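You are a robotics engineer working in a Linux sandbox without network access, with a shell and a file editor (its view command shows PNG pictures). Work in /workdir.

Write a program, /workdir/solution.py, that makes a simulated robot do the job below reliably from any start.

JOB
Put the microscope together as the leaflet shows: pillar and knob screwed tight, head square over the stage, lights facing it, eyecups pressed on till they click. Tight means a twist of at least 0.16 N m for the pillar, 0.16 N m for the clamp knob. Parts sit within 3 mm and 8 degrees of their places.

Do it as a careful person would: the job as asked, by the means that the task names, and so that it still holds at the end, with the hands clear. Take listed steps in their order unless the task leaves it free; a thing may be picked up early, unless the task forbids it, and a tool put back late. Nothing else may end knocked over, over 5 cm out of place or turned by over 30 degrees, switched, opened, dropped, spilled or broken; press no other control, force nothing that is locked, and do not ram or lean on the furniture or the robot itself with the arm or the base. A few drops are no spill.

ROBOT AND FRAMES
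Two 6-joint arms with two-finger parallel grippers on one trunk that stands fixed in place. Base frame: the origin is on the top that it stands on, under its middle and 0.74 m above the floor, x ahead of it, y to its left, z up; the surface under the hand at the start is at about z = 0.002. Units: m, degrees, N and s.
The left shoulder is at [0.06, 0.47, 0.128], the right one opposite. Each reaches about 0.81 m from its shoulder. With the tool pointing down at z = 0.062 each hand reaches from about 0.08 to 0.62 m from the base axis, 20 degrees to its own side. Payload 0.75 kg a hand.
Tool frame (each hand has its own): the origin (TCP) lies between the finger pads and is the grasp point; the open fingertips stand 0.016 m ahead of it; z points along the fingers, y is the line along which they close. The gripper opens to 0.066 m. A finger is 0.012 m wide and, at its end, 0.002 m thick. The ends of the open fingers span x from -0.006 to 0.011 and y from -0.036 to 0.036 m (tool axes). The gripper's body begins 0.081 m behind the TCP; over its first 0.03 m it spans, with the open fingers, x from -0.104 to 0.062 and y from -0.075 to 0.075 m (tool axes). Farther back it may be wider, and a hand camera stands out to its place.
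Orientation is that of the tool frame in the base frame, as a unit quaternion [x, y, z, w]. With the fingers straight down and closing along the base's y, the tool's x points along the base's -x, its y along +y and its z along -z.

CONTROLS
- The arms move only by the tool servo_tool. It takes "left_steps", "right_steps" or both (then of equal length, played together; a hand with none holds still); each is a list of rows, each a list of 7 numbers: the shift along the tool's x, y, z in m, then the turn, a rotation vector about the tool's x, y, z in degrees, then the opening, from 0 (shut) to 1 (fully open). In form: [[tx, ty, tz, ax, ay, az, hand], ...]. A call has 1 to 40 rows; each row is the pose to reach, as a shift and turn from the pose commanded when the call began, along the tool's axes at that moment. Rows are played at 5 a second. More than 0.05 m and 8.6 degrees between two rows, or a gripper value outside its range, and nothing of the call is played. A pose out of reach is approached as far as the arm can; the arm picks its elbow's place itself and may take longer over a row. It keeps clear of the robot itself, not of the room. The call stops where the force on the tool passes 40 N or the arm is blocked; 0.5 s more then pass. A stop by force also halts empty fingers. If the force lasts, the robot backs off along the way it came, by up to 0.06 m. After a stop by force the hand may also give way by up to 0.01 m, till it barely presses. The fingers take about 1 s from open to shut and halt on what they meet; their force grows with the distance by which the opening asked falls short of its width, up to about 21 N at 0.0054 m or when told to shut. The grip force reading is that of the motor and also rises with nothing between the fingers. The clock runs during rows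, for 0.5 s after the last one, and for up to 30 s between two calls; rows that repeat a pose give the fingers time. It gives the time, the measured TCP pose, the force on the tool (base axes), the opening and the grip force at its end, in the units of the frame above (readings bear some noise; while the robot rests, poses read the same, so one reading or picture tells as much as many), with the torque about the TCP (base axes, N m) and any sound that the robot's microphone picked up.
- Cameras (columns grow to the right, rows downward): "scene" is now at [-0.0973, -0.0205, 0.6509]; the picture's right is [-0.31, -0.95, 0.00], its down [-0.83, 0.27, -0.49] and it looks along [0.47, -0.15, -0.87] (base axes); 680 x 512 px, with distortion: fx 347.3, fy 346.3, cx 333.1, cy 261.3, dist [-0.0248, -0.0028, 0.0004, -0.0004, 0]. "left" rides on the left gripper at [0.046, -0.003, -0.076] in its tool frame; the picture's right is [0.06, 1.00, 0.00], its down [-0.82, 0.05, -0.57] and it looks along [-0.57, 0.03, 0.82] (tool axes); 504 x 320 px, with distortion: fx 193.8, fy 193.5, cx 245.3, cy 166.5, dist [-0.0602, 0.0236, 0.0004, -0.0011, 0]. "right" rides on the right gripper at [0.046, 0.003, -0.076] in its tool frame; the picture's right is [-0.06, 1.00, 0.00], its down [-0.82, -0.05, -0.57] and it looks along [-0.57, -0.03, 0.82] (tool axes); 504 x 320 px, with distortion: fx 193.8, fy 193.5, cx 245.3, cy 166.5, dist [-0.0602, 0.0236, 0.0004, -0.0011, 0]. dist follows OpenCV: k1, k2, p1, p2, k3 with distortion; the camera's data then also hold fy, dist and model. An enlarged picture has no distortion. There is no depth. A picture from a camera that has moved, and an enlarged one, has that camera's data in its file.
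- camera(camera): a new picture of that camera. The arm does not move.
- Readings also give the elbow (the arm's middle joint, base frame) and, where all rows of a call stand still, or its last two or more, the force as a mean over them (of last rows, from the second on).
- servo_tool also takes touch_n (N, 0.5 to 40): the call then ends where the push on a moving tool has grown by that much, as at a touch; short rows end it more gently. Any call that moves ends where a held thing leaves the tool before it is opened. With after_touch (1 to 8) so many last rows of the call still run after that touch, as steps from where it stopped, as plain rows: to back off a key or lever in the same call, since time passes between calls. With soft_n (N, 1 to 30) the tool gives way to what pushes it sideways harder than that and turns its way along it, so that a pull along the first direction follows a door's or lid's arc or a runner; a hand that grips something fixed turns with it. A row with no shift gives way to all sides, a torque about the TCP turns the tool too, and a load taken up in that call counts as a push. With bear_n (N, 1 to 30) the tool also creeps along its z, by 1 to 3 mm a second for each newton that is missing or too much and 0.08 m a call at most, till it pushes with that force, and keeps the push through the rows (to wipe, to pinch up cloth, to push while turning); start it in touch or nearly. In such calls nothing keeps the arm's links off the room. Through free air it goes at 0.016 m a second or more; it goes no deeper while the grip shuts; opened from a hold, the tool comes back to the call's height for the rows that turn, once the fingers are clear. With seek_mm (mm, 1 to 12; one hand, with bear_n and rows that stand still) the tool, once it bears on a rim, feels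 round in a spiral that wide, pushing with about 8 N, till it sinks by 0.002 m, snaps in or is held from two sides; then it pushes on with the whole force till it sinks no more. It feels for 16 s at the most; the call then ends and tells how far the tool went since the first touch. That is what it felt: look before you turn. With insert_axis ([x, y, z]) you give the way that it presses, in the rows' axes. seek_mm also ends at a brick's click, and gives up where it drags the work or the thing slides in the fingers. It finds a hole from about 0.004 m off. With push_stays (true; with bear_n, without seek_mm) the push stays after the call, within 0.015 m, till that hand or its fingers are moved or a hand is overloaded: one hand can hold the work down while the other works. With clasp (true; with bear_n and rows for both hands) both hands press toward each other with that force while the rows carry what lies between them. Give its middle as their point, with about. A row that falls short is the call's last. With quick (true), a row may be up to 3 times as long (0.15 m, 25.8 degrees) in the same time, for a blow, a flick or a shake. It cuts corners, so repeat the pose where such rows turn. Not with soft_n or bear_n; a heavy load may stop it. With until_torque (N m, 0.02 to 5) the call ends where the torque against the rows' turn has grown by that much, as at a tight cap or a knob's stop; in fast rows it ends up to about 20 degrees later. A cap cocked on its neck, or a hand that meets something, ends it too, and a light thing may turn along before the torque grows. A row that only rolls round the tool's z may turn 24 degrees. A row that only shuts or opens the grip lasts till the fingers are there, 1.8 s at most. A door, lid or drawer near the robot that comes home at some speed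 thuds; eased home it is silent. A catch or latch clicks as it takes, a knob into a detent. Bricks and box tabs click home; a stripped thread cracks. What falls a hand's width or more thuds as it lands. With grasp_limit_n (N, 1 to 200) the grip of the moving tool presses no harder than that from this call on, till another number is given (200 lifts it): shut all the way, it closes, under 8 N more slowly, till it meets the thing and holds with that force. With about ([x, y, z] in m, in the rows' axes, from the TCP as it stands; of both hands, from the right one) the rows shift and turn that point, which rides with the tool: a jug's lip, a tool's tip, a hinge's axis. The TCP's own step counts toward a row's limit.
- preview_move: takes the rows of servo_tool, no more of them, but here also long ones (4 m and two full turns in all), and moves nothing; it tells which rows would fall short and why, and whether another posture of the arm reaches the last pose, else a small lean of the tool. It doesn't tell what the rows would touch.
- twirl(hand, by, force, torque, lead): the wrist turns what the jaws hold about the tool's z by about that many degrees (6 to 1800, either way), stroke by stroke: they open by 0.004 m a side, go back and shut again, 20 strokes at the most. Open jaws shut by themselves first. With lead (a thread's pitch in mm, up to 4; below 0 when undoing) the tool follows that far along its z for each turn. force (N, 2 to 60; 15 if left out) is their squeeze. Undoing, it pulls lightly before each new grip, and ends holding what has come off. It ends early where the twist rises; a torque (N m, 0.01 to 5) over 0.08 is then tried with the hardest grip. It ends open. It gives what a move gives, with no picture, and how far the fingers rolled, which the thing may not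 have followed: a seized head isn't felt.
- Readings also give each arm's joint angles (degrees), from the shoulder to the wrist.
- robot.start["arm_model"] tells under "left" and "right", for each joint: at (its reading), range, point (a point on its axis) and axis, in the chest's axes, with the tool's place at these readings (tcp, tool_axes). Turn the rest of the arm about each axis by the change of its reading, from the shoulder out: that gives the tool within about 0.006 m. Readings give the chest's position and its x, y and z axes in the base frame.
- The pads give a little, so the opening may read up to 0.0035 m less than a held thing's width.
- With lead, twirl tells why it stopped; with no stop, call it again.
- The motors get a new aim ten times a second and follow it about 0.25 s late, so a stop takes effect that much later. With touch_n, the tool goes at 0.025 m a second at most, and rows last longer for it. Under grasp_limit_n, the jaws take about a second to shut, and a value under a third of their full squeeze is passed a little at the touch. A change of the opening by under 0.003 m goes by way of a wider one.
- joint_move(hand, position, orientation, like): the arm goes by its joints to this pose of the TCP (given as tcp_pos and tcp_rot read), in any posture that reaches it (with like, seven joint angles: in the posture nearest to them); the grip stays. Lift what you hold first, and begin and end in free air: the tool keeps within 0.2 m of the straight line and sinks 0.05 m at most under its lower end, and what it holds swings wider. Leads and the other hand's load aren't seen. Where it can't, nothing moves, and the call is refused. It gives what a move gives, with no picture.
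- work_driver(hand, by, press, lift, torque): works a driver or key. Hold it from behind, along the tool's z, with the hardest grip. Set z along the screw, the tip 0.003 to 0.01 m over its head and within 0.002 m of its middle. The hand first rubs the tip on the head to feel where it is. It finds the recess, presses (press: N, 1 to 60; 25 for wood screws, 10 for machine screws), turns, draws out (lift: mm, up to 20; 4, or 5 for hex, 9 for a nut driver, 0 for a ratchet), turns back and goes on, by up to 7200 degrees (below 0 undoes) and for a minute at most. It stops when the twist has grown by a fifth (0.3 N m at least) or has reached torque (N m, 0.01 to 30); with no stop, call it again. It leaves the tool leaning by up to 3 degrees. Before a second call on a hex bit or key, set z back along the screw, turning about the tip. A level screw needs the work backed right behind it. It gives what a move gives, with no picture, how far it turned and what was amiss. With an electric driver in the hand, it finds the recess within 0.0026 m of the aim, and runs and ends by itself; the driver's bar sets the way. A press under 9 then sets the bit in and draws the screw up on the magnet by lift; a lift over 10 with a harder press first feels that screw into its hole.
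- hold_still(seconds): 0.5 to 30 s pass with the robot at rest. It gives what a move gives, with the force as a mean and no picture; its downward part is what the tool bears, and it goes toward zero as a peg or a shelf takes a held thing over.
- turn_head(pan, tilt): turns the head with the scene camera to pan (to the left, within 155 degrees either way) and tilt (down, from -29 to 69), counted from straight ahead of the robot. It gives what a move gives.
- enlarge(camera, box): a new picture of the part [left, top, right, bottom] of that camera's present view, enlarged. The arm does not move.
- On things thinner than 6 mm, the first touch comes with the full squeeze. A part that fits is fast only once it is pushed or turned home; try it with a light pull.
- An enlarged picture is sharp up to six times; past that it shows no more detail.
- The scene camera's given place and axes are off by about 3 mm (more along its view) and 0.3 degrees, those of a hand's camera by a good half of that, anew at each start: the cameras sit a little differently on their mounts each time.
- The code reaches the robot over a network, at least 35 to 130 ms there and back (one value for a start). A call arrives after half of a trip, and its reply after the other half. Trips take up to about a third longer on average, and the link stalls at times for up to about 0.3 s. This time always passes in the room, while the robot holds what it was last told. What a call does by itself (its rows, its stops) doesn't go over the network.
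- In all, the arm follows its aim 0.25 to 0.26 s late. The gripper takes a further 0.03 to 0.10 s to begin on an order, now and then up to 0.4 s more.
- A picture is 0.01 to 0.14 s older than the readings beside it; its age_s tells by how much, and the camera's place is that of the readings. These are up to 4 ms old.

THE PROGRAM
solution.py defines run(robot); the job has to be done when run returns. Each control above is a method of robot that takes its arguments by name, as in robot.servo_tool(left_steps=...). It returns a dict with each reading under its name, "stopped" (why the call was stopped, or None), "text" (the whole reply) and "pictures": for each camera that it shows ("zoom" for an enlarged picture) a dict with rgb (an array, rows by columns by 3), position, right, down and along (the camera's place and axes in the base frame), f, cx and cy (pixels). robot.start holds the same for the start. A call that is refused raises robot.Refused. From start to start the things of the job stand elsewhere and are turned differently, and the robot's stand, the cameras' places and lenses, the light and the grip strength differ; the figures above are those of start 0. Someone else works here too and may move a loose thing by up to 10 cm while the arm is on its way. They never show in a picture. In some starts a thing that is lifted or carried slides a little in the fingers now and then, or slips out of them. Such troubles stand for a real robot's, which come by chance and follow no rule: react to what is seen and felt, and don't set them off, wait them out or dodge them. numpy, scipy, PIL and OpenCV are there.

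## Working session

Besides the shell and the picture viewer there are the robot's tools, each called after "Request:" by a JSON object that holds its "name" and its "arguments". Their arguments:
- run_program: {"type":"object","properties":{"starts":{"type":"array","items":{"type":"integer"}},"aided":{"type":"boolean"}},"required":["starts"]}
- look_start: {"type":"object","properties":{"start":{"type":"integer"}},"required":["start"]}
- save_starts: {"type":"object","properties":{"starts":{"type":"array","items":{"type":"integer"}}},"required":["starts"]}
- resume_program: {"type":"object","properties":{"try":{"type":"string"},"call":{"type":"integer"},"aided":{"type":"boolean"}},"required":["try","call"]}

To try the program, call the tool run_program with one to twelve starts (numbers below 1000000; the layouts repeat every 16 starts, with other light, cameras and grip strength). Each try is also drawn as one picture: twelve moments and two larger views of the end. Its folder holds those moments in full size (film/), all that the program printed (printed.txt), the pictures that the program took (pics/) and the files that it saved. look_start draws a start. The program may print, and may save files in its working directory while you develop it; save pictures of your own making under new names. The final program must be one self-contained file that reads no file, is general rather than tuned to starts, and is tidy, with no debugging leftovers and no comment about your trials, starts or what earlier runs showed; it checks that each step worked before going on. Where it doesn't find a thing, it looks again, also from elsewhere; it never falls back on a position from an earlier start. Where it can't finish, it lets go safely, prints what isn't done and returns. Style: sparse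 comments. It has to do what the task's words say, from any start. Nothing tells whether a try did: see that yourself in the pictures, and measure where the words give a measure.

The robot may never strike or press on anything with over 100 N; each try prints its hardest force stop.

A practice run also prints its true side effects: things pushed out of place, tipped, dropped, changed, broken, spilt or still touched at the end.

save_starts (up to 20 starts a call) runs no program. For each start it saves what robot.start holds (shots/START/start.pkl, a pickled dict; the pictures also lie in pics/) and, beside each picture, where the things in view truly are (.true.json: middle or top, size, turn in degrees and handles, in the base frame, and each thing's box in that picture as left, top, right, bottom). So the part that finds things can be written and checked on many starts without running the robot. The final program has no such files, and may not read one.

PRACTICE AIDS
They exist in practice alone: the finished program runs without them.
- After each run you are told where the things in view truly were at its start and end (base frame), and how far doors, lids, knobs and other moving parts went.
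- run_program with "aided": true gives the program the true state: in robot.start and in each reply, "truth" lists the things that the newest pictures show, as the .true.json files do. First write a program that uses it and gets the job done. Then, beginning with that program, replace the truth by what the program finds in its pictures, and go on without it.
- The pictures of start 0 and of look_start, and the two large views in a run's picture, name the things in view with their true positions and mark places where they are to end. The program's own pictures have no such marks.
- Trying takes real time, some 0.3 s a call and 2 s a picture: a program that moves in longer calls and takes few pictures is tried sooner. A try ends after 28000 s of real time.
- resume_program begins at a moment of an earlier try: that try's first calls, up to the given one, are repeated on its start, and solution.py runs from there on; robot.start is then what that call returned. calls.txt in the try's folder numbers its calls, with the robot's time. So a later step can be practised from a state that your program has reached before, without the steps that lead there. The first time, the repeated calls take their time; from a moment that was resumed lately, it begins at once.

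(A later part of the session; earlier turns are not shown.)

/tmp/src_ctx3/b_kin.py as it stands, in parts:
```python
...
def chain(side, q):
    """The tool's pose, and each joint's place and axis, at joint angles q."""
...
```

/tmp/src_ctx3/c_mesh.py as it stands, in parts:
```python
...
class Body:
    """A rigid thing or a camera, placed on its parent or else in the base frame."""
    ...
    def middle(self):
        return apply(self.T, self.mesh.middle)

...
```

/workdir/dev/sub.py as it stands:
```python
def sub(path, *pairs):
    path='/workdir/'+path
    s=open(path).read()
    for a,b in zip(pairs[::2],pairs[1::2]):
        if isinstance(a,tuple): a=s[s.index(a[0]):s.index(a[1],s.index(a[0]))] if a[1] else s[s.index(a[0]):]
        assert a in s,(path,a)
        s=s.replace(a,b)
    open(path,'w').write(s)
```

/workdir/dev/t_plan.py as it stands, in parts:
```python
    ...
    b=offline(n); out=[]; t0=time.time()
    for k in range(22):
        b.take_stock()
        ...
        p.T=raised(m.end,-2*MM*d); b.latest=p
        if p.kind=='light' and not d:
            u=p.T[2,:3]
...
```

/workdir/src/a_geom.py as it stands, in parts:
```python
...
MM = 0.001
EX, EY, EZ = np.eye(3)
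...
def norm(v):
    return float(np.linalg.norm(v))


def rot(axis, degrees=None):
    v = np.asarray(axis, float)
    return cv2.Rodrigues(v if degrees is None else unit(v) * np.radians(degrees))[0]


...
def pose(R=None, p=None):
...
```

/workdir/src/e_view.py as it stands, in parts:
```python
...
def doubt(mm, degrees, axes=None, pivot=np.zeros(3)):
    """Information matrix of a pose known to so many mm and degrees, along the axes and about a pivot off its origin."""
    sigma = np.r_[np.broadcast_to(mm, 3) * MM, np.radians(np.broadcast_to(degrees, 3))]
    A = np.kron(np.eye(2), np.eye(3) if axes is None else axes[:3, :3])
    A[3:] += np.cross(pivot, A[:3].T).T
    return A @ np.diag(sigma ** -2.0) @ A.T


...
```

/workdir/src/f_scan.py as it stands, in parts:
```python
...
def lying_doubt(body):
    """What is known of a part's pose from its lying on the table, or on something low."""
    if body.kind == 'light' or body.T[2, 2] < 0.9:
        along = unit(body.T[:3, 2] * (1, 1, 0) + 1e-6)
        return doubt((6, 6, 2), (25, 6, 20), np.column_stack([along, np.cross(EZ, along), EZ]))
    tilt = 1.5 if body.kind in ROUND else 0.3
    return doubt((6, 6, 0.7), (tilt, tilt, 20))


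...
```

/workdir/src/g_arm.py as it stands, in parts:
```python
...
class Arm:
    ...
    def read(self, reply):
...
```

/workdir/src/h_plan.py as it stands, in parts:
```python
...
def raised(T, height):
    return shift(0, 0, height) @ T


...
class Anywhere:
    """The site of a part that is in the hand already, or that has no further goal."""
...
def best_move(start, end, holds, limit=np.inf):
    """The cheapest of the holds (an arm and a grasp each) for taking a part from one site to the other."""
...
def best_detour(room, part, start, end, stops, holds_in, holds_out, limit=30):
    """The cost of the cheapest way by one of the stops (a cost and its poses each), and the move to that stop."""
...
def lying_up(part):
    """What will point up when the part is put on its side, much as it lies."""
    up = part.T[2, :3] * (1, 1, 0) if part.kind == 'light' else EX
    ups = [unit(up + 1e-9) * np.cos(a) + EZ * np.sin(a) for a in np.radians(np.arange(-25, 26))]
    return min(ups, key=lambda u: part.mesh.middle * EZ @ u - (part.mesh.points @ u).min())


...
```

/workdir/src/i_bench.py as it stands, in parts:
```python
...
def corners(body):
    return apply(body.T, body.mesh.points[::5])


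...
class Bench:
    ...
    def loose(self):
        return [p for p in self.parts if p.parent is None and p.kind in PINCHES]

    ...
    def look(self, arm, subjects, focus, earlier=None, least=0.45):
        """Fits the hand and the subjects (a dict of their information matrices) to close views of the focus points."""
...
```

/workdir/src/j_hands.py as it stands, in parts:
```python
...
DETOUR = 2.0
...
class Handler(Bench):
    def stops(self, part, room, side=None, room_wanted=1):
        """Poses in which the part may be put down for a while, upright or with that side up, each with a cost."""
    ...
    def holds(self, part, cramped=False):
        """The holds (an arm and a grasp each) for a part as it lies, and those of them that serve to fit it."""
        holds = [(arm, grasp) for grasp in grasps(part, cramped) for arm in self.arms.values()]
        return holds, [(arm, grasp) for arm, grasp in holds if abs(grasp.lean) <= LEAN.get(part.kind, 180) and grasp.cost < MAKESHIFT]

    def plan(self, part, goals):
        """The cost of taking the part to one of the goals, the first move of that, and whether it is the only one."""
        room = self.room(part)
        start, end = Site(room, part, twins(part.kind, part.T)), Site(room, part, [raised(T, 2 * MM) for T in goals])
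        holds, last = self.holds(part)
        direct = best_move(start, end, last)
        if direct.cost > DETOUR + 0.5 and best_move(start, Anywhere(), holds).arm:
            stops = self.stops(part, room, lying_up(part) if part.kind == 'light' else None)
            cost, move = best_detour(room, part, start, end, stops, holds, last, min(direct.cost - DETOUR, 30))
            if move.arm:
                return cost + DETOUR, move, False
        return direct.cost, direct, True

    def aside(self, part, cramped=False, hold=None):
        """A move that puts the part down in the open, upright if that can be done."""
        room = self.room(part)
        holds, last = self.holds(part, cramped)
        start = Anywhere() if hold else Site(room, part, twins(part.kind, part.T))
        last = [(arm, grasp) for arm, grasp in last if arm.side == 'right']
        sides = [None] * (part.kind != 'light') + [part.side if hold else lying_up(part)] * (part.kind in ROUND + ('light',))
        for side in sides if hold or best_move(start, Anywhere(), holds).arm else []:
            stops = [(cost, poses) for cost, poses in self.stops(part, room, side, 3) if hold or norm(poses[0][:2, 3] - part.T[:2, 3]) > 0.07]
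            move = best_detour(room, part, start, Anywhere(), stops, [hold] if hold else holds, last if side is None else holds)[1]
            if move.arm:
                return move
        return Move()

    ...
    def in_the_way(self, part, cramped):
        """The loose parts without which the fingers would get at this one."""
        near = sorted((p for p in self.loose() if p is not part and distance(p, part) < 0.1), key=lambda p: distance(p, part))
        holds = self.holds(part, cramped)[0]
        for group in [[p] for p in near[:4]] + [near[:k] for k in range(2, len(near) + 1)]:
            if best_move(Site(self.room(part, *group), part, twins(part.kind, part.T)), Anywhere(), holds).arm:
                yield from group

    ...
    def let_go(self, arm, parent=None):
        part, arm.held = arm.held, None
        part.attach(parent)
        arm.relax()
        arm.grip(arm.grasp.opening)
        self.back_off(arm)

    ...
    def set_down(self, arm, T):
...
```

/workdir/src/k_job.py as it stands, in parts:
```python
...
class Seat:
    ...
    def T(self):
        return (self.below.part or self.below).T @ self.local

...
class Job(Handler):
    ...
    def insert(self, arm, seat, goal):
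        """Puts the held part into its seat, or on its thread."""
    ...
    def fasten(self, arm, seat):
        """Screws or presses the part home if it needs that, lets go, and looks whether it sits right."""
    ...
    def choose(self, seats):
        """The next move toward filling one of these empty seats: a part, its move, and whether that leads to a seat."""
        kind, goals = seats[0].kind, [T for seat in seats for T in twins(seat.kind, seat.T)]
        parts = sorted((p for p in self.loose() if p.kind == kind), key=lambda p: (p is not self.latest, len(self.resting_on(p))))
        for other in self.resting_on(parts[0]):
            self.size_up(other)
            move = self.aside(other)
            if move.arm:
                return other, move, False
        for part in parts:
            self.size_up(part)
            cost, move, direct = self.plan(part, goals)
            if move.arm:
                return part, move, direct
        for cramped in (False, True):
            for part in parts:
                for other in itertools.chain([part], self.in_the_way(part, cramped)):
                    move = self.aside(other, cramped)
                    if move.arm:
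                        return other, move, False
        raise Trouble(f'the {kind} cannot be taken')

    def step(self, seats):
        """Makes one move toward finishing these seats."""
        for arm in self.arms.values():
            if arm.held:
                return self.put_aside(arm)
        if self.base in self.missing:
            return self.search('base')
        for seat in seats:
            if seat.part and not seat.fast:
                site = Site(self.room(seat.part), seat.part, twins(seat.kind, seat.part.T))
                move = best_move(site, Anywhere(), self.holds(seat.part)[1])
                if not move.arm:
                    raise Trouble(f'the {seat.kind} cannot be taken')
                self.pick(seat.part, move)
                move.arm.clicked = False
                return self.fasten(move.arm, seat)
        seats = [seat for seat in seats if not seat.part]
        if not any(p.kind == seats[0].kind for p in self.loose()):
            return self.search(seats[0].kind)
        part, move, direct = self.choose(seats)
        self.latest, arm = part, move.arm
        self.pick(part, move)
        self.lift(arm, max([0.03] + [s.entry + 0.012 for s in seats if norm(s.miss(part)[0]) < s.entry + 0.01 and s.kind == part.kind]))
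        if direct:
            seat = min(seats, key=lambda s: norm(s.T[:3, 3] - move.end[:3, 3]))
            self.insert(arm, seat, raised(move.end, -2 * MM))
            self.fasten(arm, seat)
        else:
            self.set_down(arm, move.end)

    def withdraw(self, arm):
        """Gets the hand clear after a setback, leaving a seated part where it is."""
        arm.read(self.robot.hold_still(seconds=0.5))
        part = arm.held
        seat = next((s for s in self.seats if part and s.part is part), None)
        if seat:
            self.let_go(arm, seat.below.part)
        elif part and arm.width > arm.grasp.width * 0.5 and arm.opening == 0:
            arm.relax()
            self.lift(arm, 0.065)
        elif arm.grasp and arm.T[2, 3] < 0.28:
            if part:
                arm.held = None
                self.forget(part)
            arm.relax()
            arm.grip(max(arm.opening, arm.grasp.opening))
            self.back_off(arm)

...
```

```bash
cd /workdir; pkill -f t_plan; python - <<'E'
exec(open('/workdir/dev/sub.py').read())
sub('src/j_hands.py',
 "def plan(self, part, goals):", "def plan(self, part, goals, perches):",
 "            stops = self.stops(part, room, lying_up(part) if part.kind == 'light' else None)\n",
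 "            stops = [(1.0, [raised(T, 2 * MM)]) for T in perches]\n            if part.kind != 'light' or part.T[2, 2] < 0.9:\n                stops += self.stops(part, room, lying_up(part) if part.kind == 'light' else None)\n")
sub('src/k_job.py',
 "        parts = sorted((p for p in self.loose()", "        perches = [T @ pose(rot(EZ, a)) for T in goals for a in (90, 180, 270) if kind == 'light']\n        parts = sorted((p for p in self.loose()",
 "self.plan(part, goals)", "self.plan(part, goals, perches)",
 ("        if direct:\n            seat = min(", "    def withdraw("), '''        seat = min(seats, key=lambda s: norm(s.T[:3, 3] - move.end[:3, 3]))
        if norm(seat.T[:3, 3] - move.end[:3, 3]) > 0.005:
            return self.set_down(arm, move.end)
        self.insert(arm, seat, raised(move.end, -2 * MM))
        if direct:
            return self.fasten(arm, seat)
        self.let_go(arm)
        self.look(arm, {part: doubt(2, 3)}, corners(part))

''')
sub('src/f_scan.py', "    if body.kind == 'light' or body.T[2, 2] < 0.9:", "    if abs(body.T[2, 2]) < 0.9:")
sub('dev/t_plan.py', "if p.kind=='light' and not d:", "if p.kind=='light' and not d and p.T[2,2]>.9: p.T=raised(p.T,-2*MM); out[-1]+='PERCH'\n        elif p.kind=='light' and not d:", "range(22)", "range(19)")
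E
(timeout 560 python dev/t_plan.py "[0,4,5,6,8,3,2]" > /tmp/p1.txt 2>&1 &); timeout 560 python dev/t_plan.py "[7,11,12,13,14,15]"; cat /tmp/p1.txt
```

```text
7 15 moves 55s plate(0.28,0.10) 3.7r15 6s; light(0.25,0.19) 1.8l82[z23 o16]>(0.07,-0.11) 9s; light(0.10,-0.10) 3.2r-52[z23 o16] 4s; light(0.31,0.10) 4.2l-52[z23 o16]>(0.31,-0.14) 6s;PERCH eyecup(0.47,-0.00) 0.7l-22>(0.16,-0.06) 5s; eyecup(0.40,0.11) 0.2l15>(0.18,0.02) 11s;
11 15 moves 44s plate(0.13,0.04) 2.6r15 5s; light(0.15,0.02) 0.9r-90[z23 o16]>(0.43,-0.45) 10s; light(0.46,-0.46) 5.0r-45[z23 o16] 4s; light(0.46,0.11) 1.2l68[z27 o16]>(0.09,-0.12) 8s; pillar(0.27,0.06) 0.3l15>(0.14,0.04) 7s; eyepiece(0.49,-0.13) 3.0r-15 3s; eyecup(0.47,-0.03) 1.2l-30>(0.12,-0.16) 2s;
12 18 moves 173s light(0.12,-0.18) 2.8r-75[z23 o16]>(0.43,-0.50) 3s; light(0.14,0.03) 1.4r-112[z23 o16]>(0.07,-0.30) 12s; light(0.10,-0.28) 4.0r52[z27 o16] 3s; light(0.46,-0.50) 0.9r-98[z23 o16]>(0.13,-0.25) 14s; light(0.10,-0.26) 0.4r98[z23 o16]>(0.49,-0.49) 10s; light(0.46,-0.50) 0.4r98[z23 o16]>(0.13,-0.25) 10s; light(0.10,-0.26) 0.4r98[z23 o16]>(0.49,-0.49) 10s; light(0.46,-0.50) 0.4r98[z23 o16]>(0.13,-0.25) 9s; light(0.10,-0.26) 0.4r98[z23 o16]>(0.49,-0.49) 10s; light(0.46,-0.50) 0.4r98[z23 o16]>(0.13,-0.25) 10s; light(0.10,-0.26) 0.4r98[z23 o16]>(0.49,-0.49) 9s; light(0.46,-0.50) 0.4r98[z23 o16]>(0.13,-0.25) 10s; light(0.10,-0.26) 0.4r98[z23 o16]>(0.49,-0.49) 10s; light(0.46,-0.50) 0.4r98[z23 o16]>(0.13,-0.25) 11s; light(0.10,-0.26) 0.4r98[z23 o16]>(0.49,-0.49) 10s; light(0.46,-0.50) 0.4r98[z23 o16]>(0.13,-0.25) 11s; light(0.10,-0.26) 0.4r98[z23 o16]>(0.49,-0.49) 9s; light(0.46,-0.50) 0.4r98[z23 o16]>(0.13,-0.25) 9s;
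13 15 moves 29s light(0.42,-0.10) 1.8r38[z23 o16]>(0.33,-0.25) 7s;PERCH pillar(0.26,0.09) 2.9l45>(0.18,0.02) 2s; knob(0.50,0.05) 0.3l-15>(0.18,0.02) 5s; eyecup(0.46,-0.03) 1.2l-30>(0.12,-0.16) 2s;
14 16 moves 42s light(0.50,0.04) 3.9r38[z27 o16] 4s; light(0.38,0.22) 1.1l-52[z23 o16]>(0.10,-0.17) 8s; pillar(0.46,-0.09) 0.4r-82>(0.03,-0.22) 7s; pillar(0.10,-0.22) 3.0r45>(0.12,-0.24) 1s; eyecup(0.44,0.13) 0.3l-15>(0.16,-0.12) 7s; eyecup(0.41,-0.09) 1.4l-30>(0.12,-0.16) 4s;
15 13 moves 31s plate(0.09,-0.08) 2.9r0 5s; light(0.10,-0.06) 1.0r98[z23 o16]>(0.43,-0.26) 13s; light(0.46,-0.28) 3.3r-52[z23 o16] 3s; pillar(0.25,0.10) 0.3l-15>(0.16,-0.02) 5s;
0 17 moves 79s plate(0.09,-0.09) 2.6r8 4s; light(0.30,-0.02) 3.7l60[z27 o16]>(0.07,0.11) 11s; light(0.10,0.10) 4.5r-52[z19 o16] 4s; pillar(0.30,-0.09) 0.3r15>(0.10,-0.16) 4s; light(0.25,-0.06) 4.4r-90[z4 o16]>(0.45,-0.46) 28s; light(0.48,-0.46) 0.3r-90[z23 o16]>(0.25,-0.37) 6s; light(0.28,-0.36) 6.6r-45[z27 o16] 3s; knob(0.37,0.04) 0.3r-15>(0.48,-0.48) 5s; eyecup(0.44,0.04) 0.1l-8>(0.32,0.06) 8s;
4 14 moves 58s light(0.20,-0.04) 4.4r38[z23 o16] 9s; eyecup(0.37,-0.11) 0.8r-15>(0.16,0.10) 8s; light(0.41,-0.12) 1.6r112[z23 o16]>(0.13,-0.31) 16s; light(0.10,-0.30) 3.8r-52[z23 o16] 4s; eyecup(0.43,0.11) 0.3l15>(0.16,0.04) 12s;
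5 14 moves 38s plate(0.39,0.05) 3.1r15 3s; light(0.23,-0.07) 4.8r90[z45 o16]>(0.46,-0.11) 16s; light(0.44,-0.14) 0.3r90[z23 o16]>(0.41,-0.12) 3s; light(0.44,-0.14) 3.2r-52[z23 o16] 3s; knob(0.30,0.10) 0.1l-8>(0.28,0.04) 4s;
6 15 moves 44s plate(0.16,-0.04) 2.6r8 4s; light(0.26,0.02) 4.1l45[z23 o16] 7s; light(0.40,-0.05) 3.0r-82[z23 o16]>(0.37,-0.43) 7s; light(0.38,-0.46) 3.6r-52[z23 o16] 3s; pillar(0.46,0.19) 2.8l45>(0.12,0.04) 3s; knob(0.28,0.09) 0.3l15>(0.16,0.04) 4s; eyecup(0.39,0.07) 0.3l15>(0.16,0.04) 9s;
8 15 moves 48s light(0.48,-0.14) 4.7r30[z19 o16] 11s; light(0.16,0.11) 0.9l90[z23 o16]>(0.13,-0.10) 15s; light(0.10,-0.12) 3.3r22[z27 o16] 6s; pillar(0.23,0.12) 2.8l-52>(0.12,-0.22) 1s; knob(0.44,0.01) 0.5l-15>(0.40,-0.04) 3s; eyecup(0.44,0.12) 0.1l8>(0.24,0.06) 4s;
3 14 moves 45s light(0.21,-0.36) 4.7r38[z23 o16] 9s; light(0.42,-0.03) 2.9r-75[z27 o16]>(0.28,-0.41) 11s; light(0.28,-0.44) 4.1r22[z27 o16] 6s; knob(0.49,-0.06) 0.2r-8>(0.46,-0.48) 3s; eyecup(0.43,0.04) 0.1l-8>(0.24,0.06) 8s;
2 14 moves 35s plate(0.26,0.08) 2.6r8 3s; light(0.39,0.08) 2.1l90[z23 o16]>(0.13,0.08) 11s; light(0.49,0.09) 0.9l-68[z23 o16]>(0.14,0.09) 4s; light(0.16,0.06) 4.6r52[z27 o16] 4s; pillar(0.35,0.14) 0.1l-8>(0.22,0.02) 4s;
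```

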